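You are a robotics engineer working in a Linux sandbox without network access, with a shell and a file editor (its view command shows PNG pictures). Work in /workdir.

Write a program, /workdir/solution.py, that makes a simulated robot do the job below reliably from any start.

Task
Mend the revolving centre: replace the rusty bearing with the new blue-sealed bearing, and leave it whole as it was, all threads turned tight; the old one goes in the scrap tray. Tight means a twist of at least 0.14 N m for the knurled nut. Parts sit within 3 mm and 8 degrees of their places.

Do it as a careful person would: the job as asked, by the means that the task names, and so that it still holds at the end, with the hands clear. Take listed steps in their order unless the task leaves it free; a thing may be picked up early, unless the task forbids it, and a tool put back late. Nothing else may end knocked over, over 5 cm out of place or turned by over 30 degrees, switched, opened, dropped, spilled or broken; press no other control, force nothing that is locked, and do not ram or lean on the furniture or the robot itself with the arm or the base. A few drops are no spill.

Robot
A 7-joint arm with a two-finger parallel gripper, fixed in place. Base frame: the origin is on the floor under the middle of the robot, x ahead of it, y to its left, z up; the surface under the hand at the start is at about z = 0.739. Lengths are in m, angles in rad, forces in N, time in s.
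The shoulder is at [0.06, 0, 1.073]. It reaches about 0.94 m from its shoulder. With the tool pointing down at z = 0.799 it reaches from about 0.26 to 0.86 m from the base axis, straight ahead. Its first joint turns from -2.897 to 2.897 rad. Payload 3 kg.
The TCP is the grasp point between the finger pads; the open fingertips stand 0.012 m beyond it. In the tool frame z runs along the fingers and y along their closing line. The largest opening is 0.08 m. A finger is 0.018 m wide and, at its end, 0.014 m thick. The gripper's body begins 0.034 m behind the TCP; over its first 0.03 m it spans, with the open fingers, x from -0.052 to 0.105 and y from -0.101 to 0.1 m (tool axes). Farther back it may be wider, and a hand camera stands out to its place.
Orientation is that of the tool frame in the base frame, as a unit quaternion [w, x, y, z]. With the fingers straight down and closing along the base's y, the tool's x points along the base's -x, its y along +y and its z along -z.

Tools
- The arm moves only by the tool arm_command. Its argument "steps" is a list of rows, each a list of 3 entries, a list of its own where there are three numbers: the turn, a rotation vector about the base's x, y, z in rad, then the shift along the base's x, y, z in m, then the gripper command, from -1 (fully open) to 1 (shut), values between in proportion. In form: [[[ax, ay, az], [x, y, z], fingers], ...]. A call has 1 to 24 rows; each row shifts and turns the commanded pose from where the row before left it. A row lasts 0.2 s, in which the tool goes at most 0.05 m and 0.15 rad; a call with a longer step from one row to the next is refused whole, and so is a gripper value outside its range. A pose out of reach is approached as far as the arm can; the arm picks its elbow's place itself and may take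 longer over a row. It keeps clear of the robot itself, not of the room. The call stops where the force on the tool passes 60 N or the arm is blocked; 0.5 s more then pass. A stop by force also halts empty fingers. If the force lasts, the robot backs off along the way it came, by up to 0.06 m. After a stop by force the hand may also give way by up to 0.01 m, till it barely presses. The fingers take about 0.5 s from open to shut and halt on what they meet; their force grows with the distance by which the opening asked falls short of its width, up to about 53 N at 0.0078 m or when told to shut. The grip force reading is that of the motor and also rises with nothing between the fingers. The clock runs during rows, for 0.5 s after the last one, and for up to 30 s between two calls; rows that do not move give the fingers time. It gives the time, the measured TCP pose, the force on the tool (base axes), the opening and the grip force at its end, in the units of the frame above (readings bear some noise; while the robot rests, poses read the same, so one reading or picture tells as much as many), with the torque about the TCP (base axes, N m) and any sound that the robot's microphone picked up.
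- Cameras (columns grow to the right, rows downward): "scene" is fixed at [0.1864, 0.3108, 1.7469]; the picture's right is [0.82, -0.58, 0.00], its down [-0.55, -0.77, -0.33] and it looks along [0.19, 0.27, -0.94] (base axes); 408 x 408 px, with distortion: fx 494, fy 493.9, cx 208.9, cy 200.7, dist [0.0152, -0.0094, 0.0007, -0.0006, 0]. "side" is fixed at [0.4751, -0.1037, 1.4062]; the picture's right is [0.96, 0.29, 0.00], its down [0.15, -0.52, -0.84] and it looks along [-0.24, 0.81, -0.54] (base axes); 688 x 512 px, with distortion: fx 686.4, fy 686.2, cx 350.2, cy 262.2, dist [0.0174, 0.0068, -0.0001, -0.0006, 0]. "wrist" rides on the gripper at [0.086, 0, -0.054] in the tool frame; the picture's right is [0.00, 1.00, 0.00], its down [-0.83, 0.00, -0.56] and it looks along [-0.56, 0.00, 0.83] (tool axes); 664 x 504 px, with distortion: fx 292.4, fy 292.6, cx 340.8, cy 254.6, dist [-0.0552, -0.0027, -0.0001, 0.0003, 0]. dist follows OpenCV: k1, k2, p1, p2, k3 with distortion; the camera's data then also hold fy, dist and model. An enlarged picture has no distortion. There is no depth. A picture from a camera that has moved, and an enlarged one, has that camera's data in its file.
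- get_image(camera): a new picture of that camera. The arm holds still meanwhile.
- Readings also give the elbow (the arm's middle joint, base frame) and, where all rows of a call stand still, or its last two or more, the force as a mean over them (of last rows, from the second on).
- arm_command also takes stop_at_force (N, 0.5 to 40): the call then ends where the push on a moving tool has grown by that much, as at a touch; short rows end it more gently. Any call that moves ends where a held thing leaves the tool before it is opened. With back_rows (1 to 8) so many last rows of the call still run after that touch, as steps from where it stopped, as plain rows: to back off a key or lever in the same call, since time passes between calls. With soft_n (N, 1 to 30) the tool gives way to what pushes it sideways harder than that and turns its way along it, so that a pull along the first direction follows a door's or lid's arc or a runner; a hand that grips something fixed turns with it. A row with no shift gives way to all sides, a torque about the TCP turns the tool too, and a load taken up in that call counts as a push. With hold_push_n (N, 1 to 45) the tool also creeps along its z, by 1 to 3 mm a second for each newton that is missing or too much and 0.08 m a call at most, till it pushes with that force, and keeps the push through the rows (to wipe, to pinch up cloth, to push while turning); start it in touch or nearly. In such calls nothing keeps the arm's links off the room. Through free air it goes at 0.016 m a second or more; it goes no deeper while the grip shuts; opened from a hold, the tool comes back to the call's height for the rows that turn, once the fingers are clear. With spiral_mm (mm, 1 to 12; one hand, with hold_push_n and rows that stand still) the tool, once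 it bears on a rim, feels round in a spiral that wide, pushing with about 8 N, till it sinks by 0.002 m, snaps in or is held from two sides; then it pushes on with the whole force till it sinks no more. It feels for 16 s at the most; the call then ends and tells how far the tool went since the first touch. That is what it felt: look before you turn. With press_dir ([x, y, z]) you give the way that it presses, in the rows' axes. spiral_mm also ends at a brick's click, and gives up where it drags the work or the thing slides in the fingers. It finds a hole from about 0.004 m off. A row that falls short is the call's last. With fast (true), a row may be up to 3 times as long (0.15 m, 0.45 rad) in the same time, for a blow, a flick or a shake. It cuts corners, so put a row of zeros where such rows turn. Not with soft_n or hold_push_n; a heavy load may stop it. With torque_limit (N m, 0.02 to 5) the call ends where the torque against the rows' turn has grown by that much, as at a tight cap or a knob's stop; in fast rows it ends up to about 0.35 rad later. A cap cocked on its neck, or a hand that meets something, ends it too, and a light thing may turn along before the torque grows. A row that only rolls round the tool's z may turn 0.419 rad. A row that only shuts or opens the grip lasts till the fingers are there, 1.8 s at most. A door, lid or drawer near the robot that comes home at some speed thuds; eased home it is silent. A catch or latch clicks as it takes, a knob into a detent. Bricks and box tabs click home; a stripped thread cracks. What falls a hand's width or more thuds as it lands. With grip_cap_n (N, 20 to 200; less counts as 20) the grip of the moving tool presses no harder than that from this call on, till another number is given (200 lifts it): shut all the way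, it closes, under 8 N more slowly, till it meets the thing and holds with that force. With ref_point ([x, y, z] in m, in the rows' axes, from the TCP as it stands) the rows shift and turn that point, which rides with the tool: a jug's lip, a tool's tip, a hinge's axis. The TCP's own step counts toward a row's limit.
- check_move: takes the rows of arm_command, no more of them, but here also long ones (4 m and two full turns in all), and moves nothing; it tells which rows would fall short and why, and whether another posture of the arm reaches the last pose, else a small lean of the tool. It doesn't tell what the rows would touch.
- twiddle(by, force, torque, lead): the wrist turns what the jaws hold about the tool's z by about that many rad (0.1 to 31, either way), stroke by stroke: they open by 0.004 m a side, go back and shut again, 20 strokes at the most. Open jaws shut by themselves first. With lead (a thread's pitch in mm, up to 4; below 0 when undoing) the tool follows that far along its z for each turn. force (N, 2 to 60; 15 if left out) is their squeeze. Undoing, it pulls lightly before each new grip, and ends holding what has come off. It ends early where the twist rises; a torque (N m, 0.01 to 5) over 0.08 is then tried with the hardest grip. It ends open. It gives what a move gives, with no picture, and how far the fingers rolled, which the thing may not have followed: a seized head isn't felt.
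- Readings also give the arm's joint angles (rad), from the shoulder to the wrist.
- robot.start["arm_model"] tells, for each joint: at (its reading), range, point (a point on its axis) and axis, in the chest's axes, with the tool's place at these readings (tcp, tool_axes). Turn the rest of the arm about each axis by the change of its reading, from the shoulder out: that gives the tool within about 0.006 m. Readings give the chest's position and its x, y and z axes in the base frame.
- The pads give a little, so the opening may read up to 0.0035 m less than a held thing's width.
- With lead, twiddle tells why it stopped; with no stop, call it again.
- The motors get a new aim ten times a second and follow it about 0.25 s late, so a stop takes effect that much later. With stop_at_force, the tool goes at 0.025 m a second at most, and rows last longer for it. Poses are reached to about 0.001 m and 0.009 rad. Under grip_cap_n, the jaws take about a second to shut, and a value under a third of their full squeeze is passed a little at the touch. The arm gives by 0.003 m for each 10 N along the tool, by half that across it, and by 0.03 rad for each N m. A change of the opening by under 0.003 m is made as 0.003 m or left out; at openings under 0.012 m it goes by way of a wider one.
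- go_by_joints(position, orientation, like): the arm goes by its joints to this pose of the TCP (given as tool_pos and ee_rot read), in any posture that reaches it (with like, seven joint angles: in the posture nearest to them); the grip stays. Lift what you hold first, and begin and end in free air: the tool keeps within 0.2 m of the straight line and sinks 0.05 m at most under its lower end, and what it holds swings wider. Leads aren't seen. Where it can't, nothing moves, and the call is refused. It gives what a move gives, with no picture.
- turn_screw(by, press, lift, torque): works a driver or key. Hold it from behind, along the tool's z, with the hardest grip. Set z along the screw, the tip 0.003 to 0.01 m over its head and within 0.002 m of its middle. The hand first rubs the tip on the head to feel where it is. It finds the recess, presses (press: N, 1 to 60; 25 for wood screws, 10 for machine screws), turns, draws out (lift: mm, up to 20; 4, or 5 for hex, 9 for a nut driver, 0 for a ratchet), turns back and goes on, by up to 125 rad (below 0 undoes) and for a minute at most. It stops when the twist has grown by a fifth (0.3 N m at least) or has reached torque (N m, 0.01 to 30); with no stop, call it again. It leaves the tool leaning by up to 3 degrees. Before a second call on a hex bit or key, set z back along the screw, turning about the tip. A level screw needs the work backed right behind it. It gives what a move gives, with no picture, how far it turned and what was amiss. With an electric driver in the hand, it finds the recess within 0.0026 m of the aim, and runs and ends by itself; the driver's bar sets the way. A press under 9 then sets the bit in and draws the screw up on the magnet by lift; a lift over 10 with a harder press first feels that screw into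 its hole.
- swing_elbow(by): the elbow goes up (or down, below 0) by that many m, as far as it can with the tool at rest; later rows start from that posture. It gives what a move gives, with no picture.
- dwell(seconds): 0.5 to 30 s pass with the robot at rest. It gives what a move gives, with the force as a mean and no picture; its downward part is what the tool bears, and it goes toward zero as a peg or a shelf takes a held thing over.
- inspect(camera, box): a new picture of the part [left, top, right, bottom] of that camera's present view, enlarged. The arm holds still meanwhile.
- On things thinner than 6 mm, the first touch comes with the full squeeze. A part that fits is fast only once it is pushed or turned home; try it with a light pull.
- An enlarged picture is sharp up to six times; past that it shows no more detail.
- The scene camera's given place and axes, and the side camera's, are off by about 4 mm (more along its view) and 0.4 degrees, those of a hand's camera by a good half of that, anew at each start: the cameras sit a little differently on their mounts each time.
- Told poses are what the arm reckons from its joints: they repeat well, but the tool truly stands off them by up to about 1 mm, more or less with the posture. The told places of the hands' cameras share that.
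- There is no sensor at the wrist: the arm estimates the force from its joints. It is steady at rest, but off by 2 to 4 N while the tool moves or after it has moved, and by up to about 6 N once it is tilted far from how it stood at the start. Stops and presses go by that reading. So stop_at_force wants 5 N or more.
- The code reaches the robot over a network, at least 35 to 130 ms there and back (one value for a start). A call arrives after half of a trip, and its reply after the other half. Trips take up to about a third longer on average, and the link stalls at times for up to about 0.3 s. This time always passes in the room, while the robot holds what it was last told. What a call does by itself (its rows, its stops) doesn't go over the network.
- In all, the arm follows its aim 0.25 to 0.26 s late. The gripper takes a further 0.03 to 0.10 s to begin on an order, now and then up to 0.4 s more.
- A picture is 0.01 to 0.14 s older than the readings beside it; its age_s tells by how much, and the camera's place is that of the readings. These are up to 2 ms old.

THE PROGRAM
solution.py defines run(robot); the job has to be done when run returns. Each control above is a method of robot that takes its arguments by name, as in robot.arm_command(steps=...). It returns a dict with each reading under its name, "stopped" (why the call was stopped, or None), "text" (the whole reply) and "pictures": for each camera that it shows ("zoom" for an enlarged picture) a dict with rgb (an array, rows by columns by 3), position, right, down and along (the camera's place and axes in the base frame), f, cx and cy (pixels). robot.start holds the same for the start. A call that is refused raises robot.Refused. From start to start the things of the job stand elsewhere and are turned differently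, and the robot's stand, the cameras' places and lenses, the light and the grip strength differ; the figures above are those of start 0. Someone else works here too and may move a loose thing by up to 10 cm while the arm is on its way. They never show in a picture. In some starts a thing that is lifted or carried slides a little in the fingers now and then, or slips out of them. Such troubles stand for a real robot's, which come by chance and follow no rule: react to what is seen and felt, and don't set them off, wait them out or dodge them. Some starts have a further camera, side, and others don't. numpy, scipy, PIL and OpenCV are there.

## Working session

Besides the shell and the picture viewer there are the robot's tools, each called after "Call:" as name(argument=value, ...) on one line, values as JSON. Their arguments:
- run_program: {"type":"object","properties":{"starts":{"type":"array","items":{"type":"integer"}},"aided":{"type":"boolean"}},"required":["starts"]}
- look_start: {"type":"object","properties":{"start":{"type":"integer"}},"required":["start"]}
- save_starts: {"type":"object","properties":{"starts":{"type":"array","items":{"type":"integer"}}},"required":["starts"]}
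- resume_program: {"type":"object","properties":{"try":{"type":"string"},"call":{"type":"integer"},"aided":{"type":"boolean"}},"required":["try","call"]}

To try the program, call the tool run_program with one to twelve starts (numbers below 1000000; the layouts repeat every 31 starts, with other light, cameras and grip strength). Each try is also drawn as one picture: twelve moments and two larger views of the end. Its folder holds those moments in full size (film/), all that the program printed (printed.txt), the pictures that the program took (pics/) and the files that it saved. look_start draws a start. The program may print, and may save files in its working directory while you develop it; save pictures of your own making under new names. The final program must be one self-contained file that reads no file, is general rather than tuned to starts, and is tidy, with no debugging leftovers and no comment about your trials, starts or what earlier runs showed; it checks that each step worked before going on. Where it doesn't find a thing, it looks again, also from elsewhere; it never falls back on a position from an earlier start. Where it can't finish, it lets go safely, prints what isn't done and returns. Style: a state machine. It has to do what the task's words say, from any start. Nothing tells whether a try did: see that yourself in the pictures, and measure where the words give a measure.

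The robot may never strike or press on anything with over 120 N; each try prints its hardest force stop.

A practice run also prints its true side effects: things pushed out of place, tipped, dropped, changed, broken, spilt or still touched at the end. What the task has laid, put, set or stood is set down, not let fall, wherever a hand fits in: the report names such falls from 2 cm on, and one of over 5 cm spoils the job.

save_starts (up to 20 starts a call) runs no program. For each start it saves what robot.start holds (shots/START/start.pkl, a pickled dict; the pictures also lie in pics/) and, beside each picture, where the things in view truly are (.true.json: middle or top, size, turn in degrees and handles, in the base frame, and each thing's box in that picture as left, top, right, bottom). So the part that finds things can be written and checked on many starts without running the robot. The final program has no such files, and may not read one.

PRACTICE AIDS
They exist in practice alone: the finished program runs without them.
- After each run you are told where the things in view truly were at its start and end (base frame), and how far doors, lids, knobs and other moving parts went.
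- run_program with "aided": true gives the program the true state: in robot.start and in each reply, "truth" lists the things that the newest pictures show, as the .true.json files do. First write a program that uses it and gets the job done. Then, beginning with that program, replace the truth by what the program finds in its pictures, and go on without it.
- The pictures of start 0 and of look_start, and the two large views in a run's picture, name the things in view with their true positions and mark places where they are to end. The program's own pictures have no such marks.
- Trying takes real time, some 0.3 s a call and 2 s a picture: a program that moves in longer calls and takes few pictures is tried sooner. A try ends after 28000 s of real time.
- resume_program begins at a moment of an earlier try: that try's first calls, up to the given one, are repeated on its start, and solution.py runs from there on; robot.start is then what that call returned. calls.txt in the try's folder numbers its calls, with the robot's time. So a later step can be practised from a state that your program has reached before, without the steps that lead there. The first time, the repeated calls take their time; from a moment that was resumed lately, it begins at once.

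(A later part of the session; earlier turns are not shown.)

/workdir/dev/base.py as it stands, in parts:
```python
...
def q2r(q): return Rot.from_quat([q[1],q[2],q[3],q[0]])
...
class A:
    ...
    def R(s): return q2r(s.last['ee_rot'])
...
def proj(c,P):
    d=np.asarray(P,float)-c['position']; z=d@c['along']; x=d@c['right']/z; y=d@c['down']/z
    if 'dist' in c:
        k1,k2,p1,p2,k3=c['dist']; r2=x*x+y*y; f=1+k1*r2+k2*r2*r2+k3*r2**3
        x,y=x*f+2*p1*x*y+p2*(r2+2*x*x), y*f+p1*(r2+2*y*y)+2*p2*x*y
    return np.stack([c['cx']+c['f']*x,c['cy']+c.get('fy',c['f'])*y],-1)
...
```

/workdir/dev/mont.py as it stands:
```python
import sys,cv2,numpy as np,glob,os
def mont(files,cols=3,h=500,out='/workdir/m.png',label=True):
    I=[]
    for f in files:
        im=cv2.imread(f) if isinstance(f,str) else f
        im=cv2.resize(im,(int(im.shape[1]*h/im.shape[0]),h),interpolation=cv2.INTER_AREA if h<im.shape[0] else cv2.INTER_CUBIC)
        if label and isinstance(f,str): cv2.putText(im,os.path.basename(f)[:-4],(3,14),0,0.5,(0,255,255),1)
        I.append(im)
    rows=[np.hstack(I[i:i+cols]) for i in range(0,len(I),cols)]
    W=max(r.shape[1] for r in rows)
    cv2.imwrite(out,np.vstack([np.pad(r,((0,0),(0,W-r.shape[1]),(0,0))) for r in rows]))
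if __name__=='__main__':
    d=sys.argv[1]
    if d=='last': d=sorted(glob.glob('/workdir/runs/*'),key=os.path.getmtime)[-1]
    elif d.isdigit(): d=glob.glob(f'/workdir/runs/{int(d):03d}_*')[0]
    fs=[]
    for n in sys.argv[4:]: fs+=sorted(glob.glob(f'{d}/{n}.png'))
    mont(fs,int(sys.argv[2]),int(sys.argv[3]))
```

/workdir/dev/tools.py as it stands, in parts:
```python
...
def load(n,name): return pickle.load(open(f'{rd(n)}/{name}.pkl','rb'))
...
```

```bash
cd /workdir && cat dev/e15.py && ls runs/019_start1 runs/019_start1/* | head -80 && cat shots/0/pics/*scene*.true.json | head -80
```

```text
def run(robot):
    x=X(robot); a=x.a; S=x.S
    sc=robot.start['pictures']['scene']; L=sc['position']+sc['along']*(0.739-sc['position'][2])/sc['along'][2]
    a.save(sc,'scene0')
    az=np.arctan2(L[1],L[0]-0.06)
    for i,(d,t) in enumerate(((0,0),(-0.4,0.5),(0.4,-0.5))):
        a.move([0.06+0.56*np.cos(az+d),0.56*np.sin(az+d),1.06],down(az+d+t)); a.img('wrist',f'sv{i}')
        if i==0: a.save(a.up(robot.inspect(camera='wrist',box=[140,300,540,460]))['pictures']['zoom'],'fing')
    for i,d in enumerate((-1.2,0,1.2)):
        a.move(S-x.u*0.02+Z*0.19,down(x.yaw+d),rest=1); a.zoom('wrist',S+Z*0.1,0.05,f'head{i}')
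        if i==1: a.img('wrist','near')
    B=np.array(a.T['blue-sealed bearing']['centre']); B[2]=S[2]
    if np.linalg.norm(B-S)>0.16 and np.hypot(B[0]-0.06,B[1])<0.7:
        y=np.arctan2(B[1],B[0]-0.06); a.move(B+Z*0.19,down(y-1.57))
        for i in range(4):
            for j,h in enumerate((0.1,0.04) if i%2==0 else (0.04,0.1)):
                a.move(B+Z*h,down(y-1.57+i*1.57),rest=2); a.zoom('wrist',B+Z*0.01,0.03,f'blue{i}{j}')
        a.move(B+Z*0.04,down(y)); a.grip(0.025); a.move(B+Z*0.015,down(y),step=0.001,stop_at_force=6); a.zoom('wrist',B+Z*0.01,0.03,'touch')
        a.move(B+Z*0.2,down(y)); a.grip(0.08)
        d=robot.start['pictures']['side']['position']-a.p; y=np.arctan2(d[1],d[0]); 
        for i in range(4):
            a.move(B+Z*0.2,down(y+i*np.pi/2)); a.zoom('side',a.p+Z*0.08,0.14,f'hand{i}')
    pickle.dump(a.T,open('truth.pkl','wb'))
_run=run
def run(robot):
    try: _run(robot)
    except Exception as e: print('EXC',repr(e))
runs/019_start1/blue00.pkl
runs/019_start1/blue00.png
runs/019_start1/blue01.pkl
runs/019_start1/blue01.png
runs/019_start1/blue10.pkl
runs/019_start1/blue10.png
runs/019_start1/blue11.pkl
runs/019_start1/blue11.png
runs/019_start1/blue20.pkl
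runs/019_start1/blue20.png
runs/019_start1/blue21.pkl
runs/019_start1/blue21.png
runs/019_start1/blue30.pkl
runs/019_start1/blue30.png
runs/019_start1/blue31.pkl
runs/019_start1/blue31.png
runs/019_start1/calls.txt
runs/019_start1/film.png
runs/019_start1/fing.pkl
runs/019_start1/fing.png
runs/019_start1/hand0.pkl
runs/019_start1/hand0.png
runs/019_start1/hand1.pkl
runs/019_start1/hand1.png
runs/019_start1/hand2.pkl
runs/019_start1/hand2.png
runs/019_start1/hand3.pkl
runs/019_start1/hand3.png
runs/019_start1/head0.pkl
runs/019_start1/head0.png
runs/019_start1/head1.pkl
runs/019_start1/head1.png
runs/019_start1/head2.pkl
runs/019_start1/head2.png
runs/019_start1/near.pkl
runs/019_start1/near.png
runs/019_start1/printed.txt
runs/019_start1/scene0.pkl
runs/019_start1/scene0.png
runs/019_start1/solution.py
runs/019_start1/sv0.pkl
runs/019_start1/sv0.png
runs/019_start1/sv1.pkl
runs/019_start1/sv1.png
runs/019_start1/sv2.pkl
runs/019_start1/sv2.png
runs/019_start1/touch.pkl
runs/019_start1/touch.png
runs/019_start1/truth.pkl

runs/019_start1:
blue00.pkl
blue00.png
blue01.pkl
blue01.png
blue10.pkl
blue10.png
blue11.pkl
blue11.png
blue20.pkl
blue20.png
blue21.pkl
blue21.png
blue30.pkl
blue30.png
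blue31.pkl
blue31.png
calls.txt
film
film.png
fing.pkl
fing.png
hand0.pkl
hand0.png
hand1.pkl
hand1.png
hand2.pkl
hand2.png
hand3.pkl
hand3.png
{"time_s": 0.0, "things": [{"name": "blue-sealed bearing", "centre": [0.473, 0.544, 0.745], "size": [0.042, 0.042, 0.012], "yaw": 137.0, "tilt": 0, "foot_top_z": [0.739, 0.751], "box": [243, 193, 263, 213]}, {"name": "centre head", "centre": [0.395, 0.627, 0.846], "size": [0.054, 0.054, 0.081], "yaw": -53.0, "tilt": 0, "foot_top_z": [0.806, 0.886], "box": [188, 162, 215, 194]}, {"name": "scrap", "top": [0.328, 0.523, 0.745], "size": [0.126, 0.096], "yaw": -44.0}]}
```

```bash
cd /workdir && python3 dev/mont.py runs/019_start1 3 420 scene0 sv0 sv1 near head1 fing blue00 blue01 touch
```

```text
(no output)
```

View /workdir/m.png

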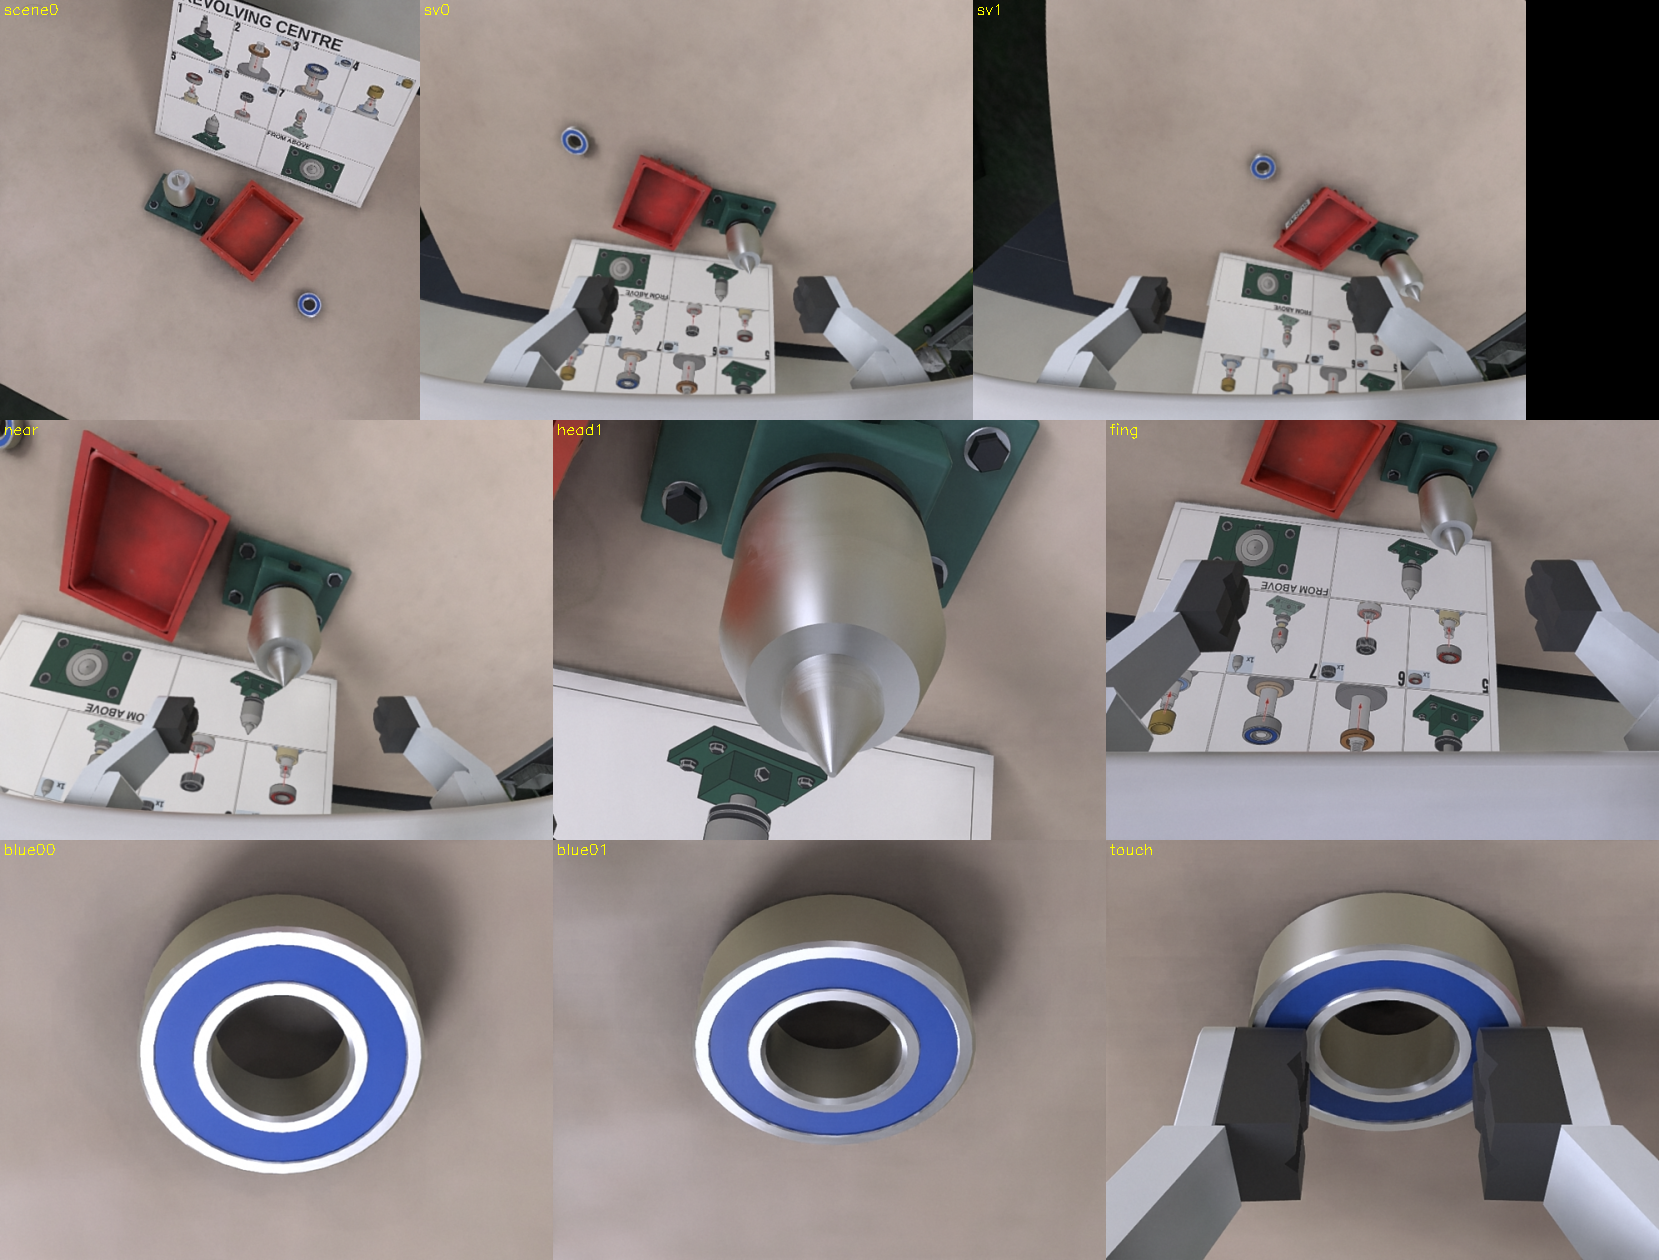

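View /workdir/start0/pics/000_side.png

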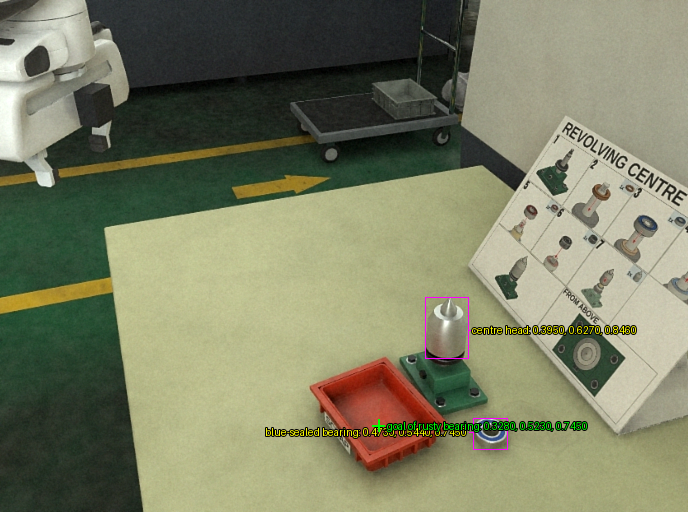

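View /workdir/m_scene1.png

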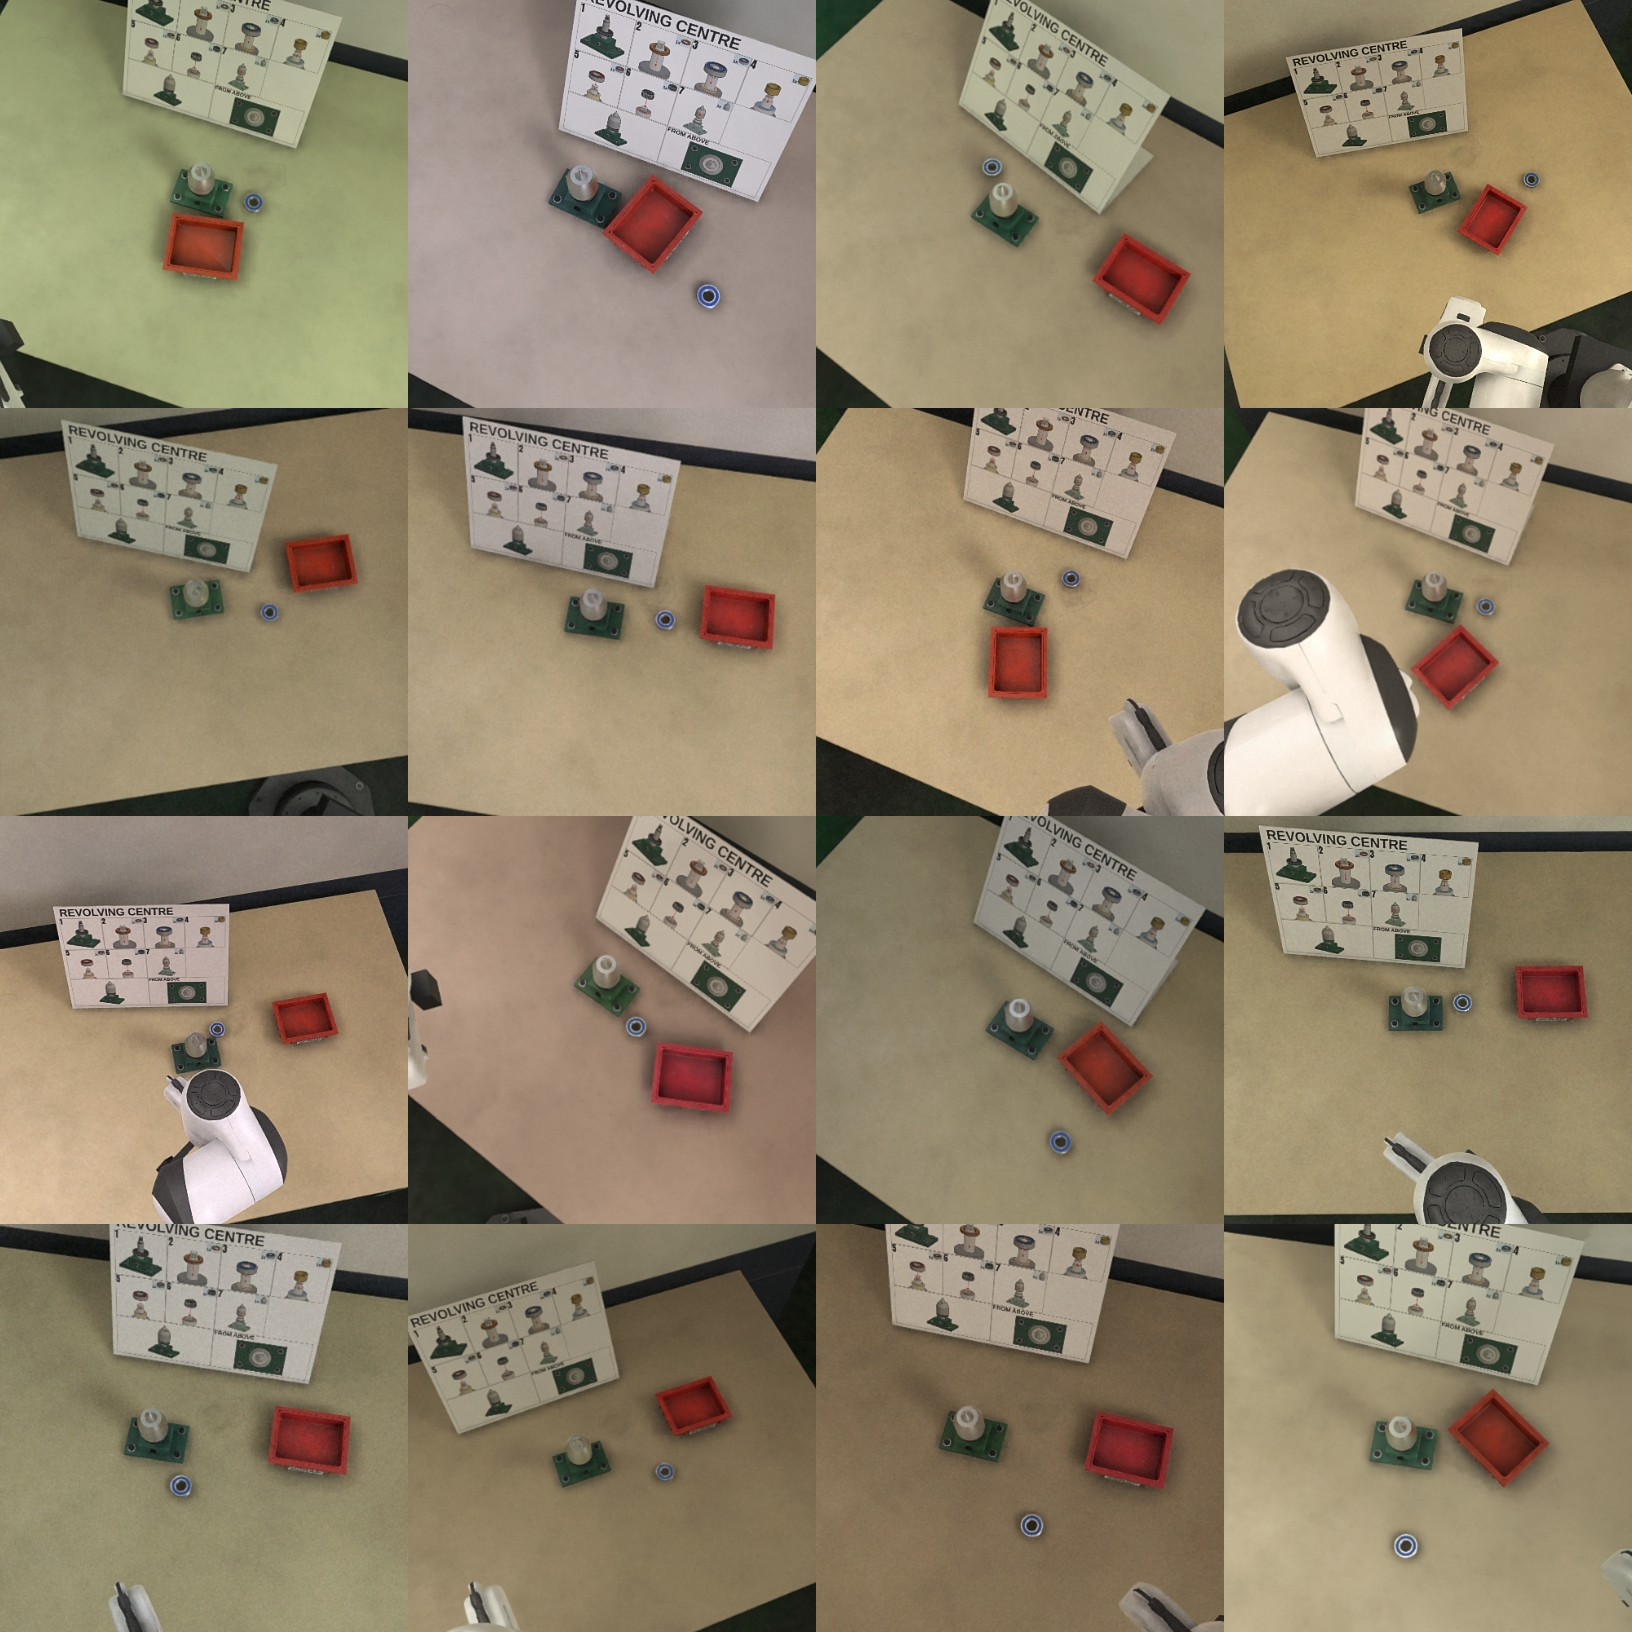

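View /workdir/m_scene2.png

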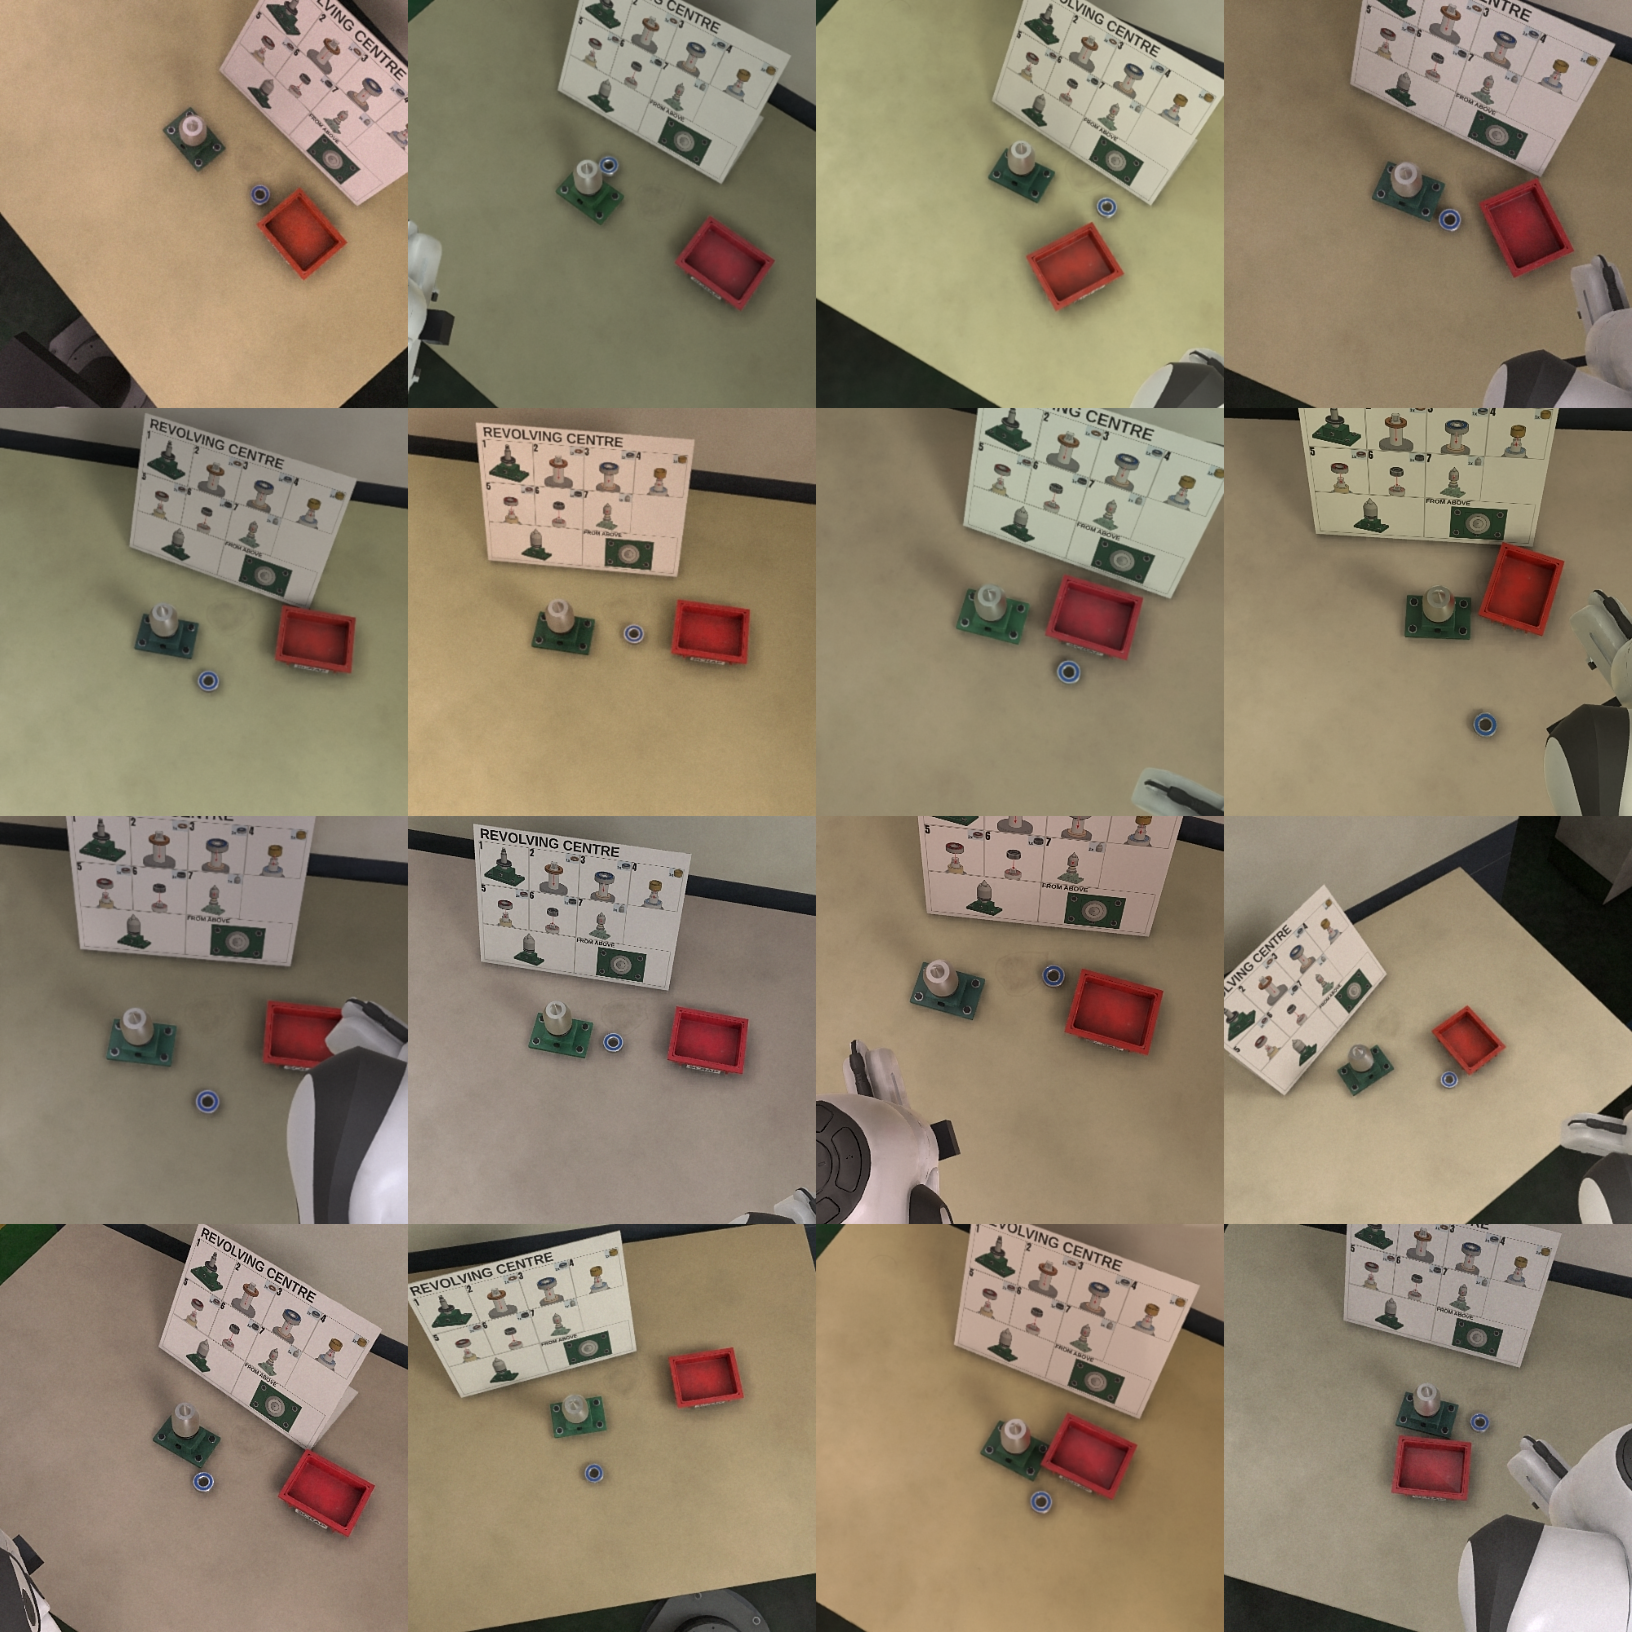

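```bash
cd /workdir && ls runs/009_start11/*.png runs/012_start11/*.png runs/005_start11/*.png runs/006_start11/*.png | xargs -n1 basename | tr '\n' ' '; python3 dev/mont.py runs/009_start11 5 300 's*' 'top_*' 'g_*' 'h_*'; cp m.png m2.png;  python3 dev/mont.py runs/012_start11 5 300 'g_*' 'h_*'
```

```text
film.png g0.png g1.png padL.png padR.png padS.png s0.png s1.png s2.png s3.png film.png n0.png n1.png n2.png n3.png n4.png n5.png s0.png s1.png film.png g_red.png g_rusty.png g_spacer.png h_red.png h_rusty.png h_spacer.png s0.png s3.png top_red.png top_rusty.png top_spacer.png film.png g_blue.png g_nut.png g_red.png g_spacer.png h_blue.png h_nut.png h_red.png h_spacer.png 
```

View /workdir/m2.png

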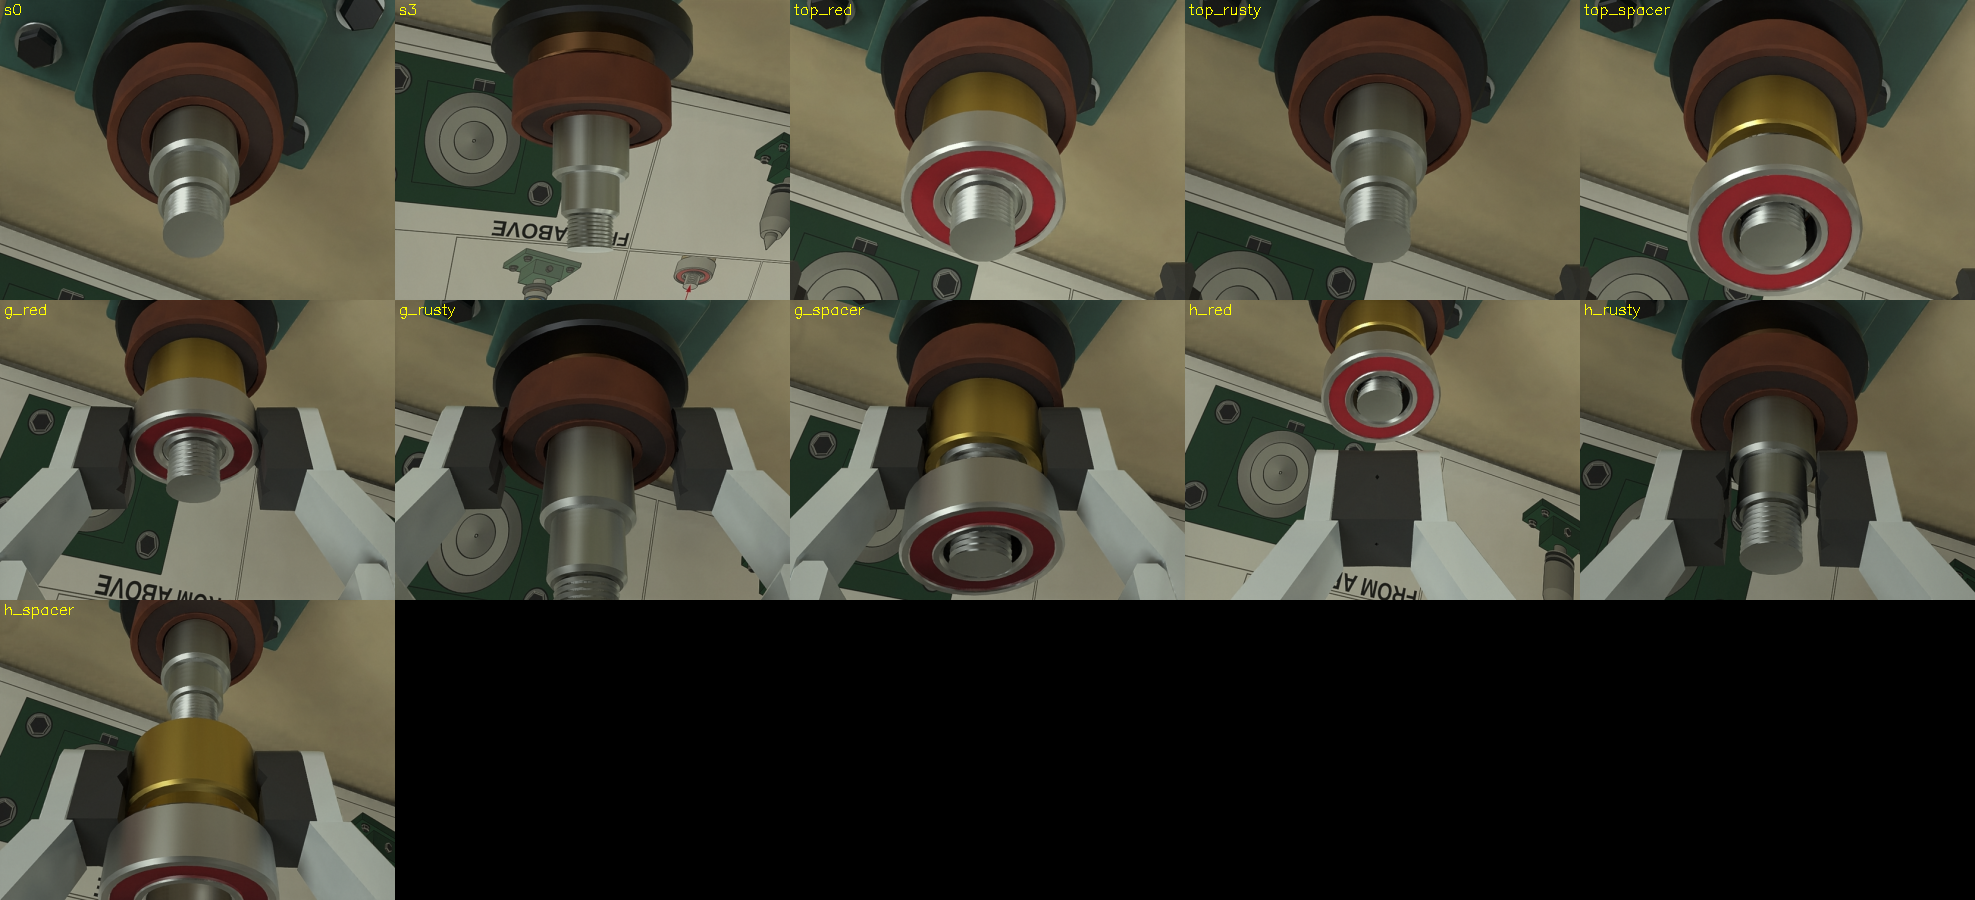

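View /workdir/m.png

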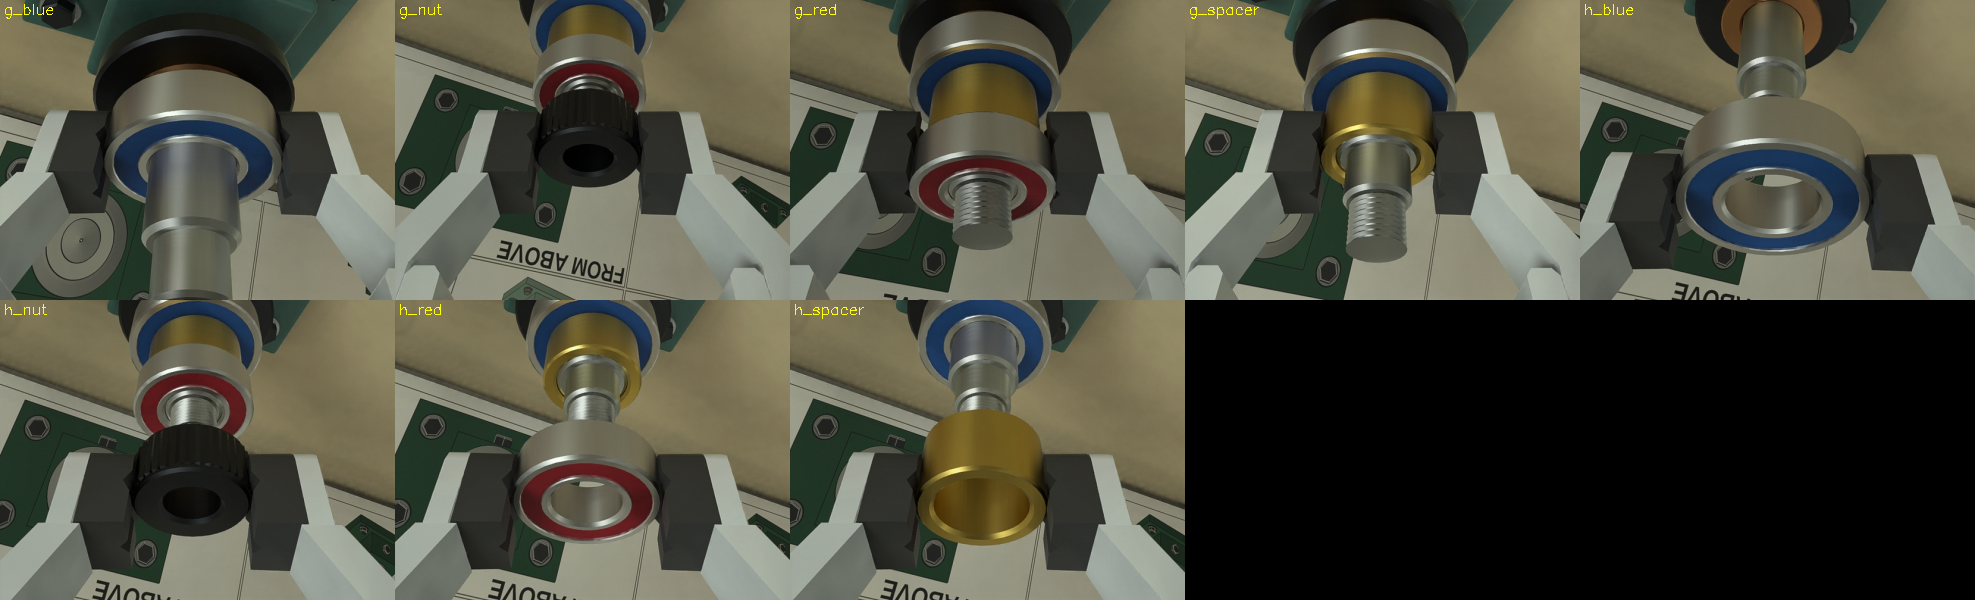

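```bash
cd /workdir && cat > /tmp/a.py <<'E'
import sys; sys.path.insert(0,'dev')
from tools import *
d=load((19,1),'blue00'); print({k:(v if k!='rgb' else v.shape) for k,v in d['pic'].items()})
d=load((19,1),'fing'); print({k:(v if k!='rgb' else v.shape) for k,v in d['pic'].items()})
s=pickle.load(open('shots/0/start.pkl','rb')); print(s.keys()); print(s['arm_model'])
for i in range(0,40,4):
    s=pickle.load(open(f'shots/{i}/start.pkl','rb')); w=s['pictures']['wrist']; c=s['pictures']['scene']; print(i,w['f'],w['cx'],w['cy'],w['dist'],w['rgb'].shape,c['f'],c['rgb'].shape,list(s['pictures']),s['tool_pos'],s['joint angles'][6])
# orthographic-ish resample of the hand on the tool planes
ims=[]
for st,i in ((1,0),(1,1),(1,2),(1,3)):
    d=load((19,st),f'hand{i}'); R=q2r(d['q']); p=d['p']; im=d['pic']['rgb'][:,:,::-1].copy()
    im=cv2.resize(im,None,fx=1.5,fy=1.5)
    def box(lo,hi,c):
        P=np.array([[x,y,z] for x in(lo[0],hi[0]) for y in (lo[1],hi[1]) for z in (lo[2],hi[2])])/1000
        uv=(proj(d['pic'],p+R.apply(P))*1.5).astype(int)
        for a in range(8):
            for b in (1,2,4):
                if a&b==0: cv2.line(im,tuple(uv[a].tolist()),tuple(uv[a|b].tolist()),c,1)
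    box((-22,-101,-64),(22,101,-34),(0,0,255)); box((-32,-101,-110),(32,101,-64),(0,0,255))
    box((-52,-22,-90),(-20,22,-40),(0,255,0)); box((20,-25,-95),(105,25,-40),(255,0,0)); box((-50,-50,-220),(50,50,-110),(0,255,255))
    ims.append(im)
mont(ims,2,760)
E
python3 /tmp/a.py
```

```text
{'position': array([0.5637, 0.3742, 0.8983]), 'right': array([0.8731, 0.4874, 0.0055]), 'down': array([ 0.3998, -0.7225,  0.5641]), 'along': array([ 0.279 , -0.4904, -0.8257]), 'f': 1400.2, 'cx': 333.3, 'cy': 344.3, 'age_s': 0.094, 'rgb': (504, 664, 3)}
{'position': array([0.3815, 0.3488, 1.115 ]), 'right': array([-0.7369,  0.6759,  0.0019]), 'down': array([0.56  , 0.6089, 0.5618]), 'along': array([ 0.3787,  0.415 , -0.8273]), 'f': 454.5, 'cx': 333.7, 'cy': 46.3, 'age_s': 0.091, 'rgb': (504, 664, 3)}
dict_keys(['stopped', 'text', 't', 'tool_pos', 'ee_rot', 'force', 'torque', 'opening', 'grasp_force', 'joint angles', 'elbow', 'chest position', 'chest axes', 'pictures', 'arm_model'])
{'at': [0.63355, -0.36757, 1.0088, 2.21081, 0.33859, 1.15366, 1.46904], 'range': [[-2.86234, 2.86234], [-1.72788, 1.72788], [-2.86234, 2.86234], [0.10472, 3.03687], [-2.86234, 2.86234], [-0.57596, 3.12414], [-3.64774, 2.07694]], 'point': [[0.06, 0.0, 0.0], [0.06, 0.0, 0.0], [-0.0315, -0.0672, 0.2949], [-0.0398, 0.0133, 0.3107], [-0.0283, 0.3969, 0.2269], [-0.0283, 0.3969, 0.2269], [-0.0194, 0.4846, 0.12]], 'axis': [[0.0, 0.0, 1.0], [-0.592, 0.806, 0.0], [-0.2896, -0.2127, 0.9332], [-0.9519, -0.038, -0.3041], [0.0926, 0.9102, -0.4037], [-0.9949, 0.1011, -0.0003], [0.0005, 0.0016, -1.0]], 'slides': [False, False, False, False, False, False, False], 'tcp': [-0.0194, 0.4848, 0.02], 'tool_axes': [[-1.0, -0.0005, -0.0005], [-0.0005, 1.0, 0.0016], [0.0005, 0.0016, -1.0]]}
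0 292.4 340.8 254.6 [-0.0552 -0.0027 -0.0001  0.0003  0.    ] (504, 664, 3) 494.0 (408, 408, 3) ['scene', 'wrist', 'side'] [-0.0192, 0.4849, 1.093] 1.47
4 292.4 340.8 254.6 [-0.0552 -0.0027 -0.0001  0.0003  0.    ] (504, 664, 3) 471.8 (408, 408, 3) ['scene', 'wrist', 'side'] [0.4217, 0.1252, 1.1365] 0.318
8 292.4 340.8 254.6 [-0.0552 -0.0027 -0.0001  0.0003  0.    ] (504, 664, 3) 550.6 (408, 408, 3) ['scene', 'wrist', 'side'] [0.163, 0.4469, 1.1492] 1.335
12 292.4 340.8 254.6 [-0.0552 -0.0027 -0.0001  0.0003  0.    ] (504, 664, 3) 550.6 (408, 408, 3) ['scene', 'wrist', 'side'] [0.1227, 0.3606, 1.1024] 1.384
16 292.4 340.8 254.6 [-0.0552 -0.0027 -0.0001  0.0003  0.    ] (504, 664, 3) 484.2 (408, 408, 3) ['scene', 'wrist', 'side'] [0.397, -0.2786, 1.0866] -0.396
20 292.4 340.8 254.6 [-0.0552 -0.0027 -0.0001  0.0003  0.    ] (504, 664, 3) 550.6 (408, 408, 3) ['scene', 'wrist', 'side'] [-0.0698, 0.48, 1.1317] 1.627
24 292.4 340.8 254.6 [-0.0552 -0.0027 -0.0001  0.0003  0.    ] (504, 664, 3) 550.6 (408, 408, 3) ['scene', 'wrist', 'side'] [0.4807, 0.2231, 1.1646] 0.482
28 292.4 340.8 254.6 [-0.0552 -0.0027 -0.0001  0.0003  0.    ] (504, 664, 3) 550.6 (408, 408, 3) ['scene', 'wrist', 'side'] [0.1688, 0.3563, 1.0825] 1.271
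32 292.4 340.8 254.6 [-0.0552 -0.0027 -0.0001  0.0003  0.    ] (504, 664, 3) 550.6 (408, 408, 3) ['scene', 'wrist', 'side'] [0.0607, 0.4514, 1.0818] 1.447
36 292.4 340.8 254.6 [-0.0552 -0.0027 -0.0001  0.0003  0.    ] (504, 664, 3) 492.4 (408, 408, 3) ['scene', 'wrist', 'side'] [0.176, 0.4958, 1.1687] 1.339
```

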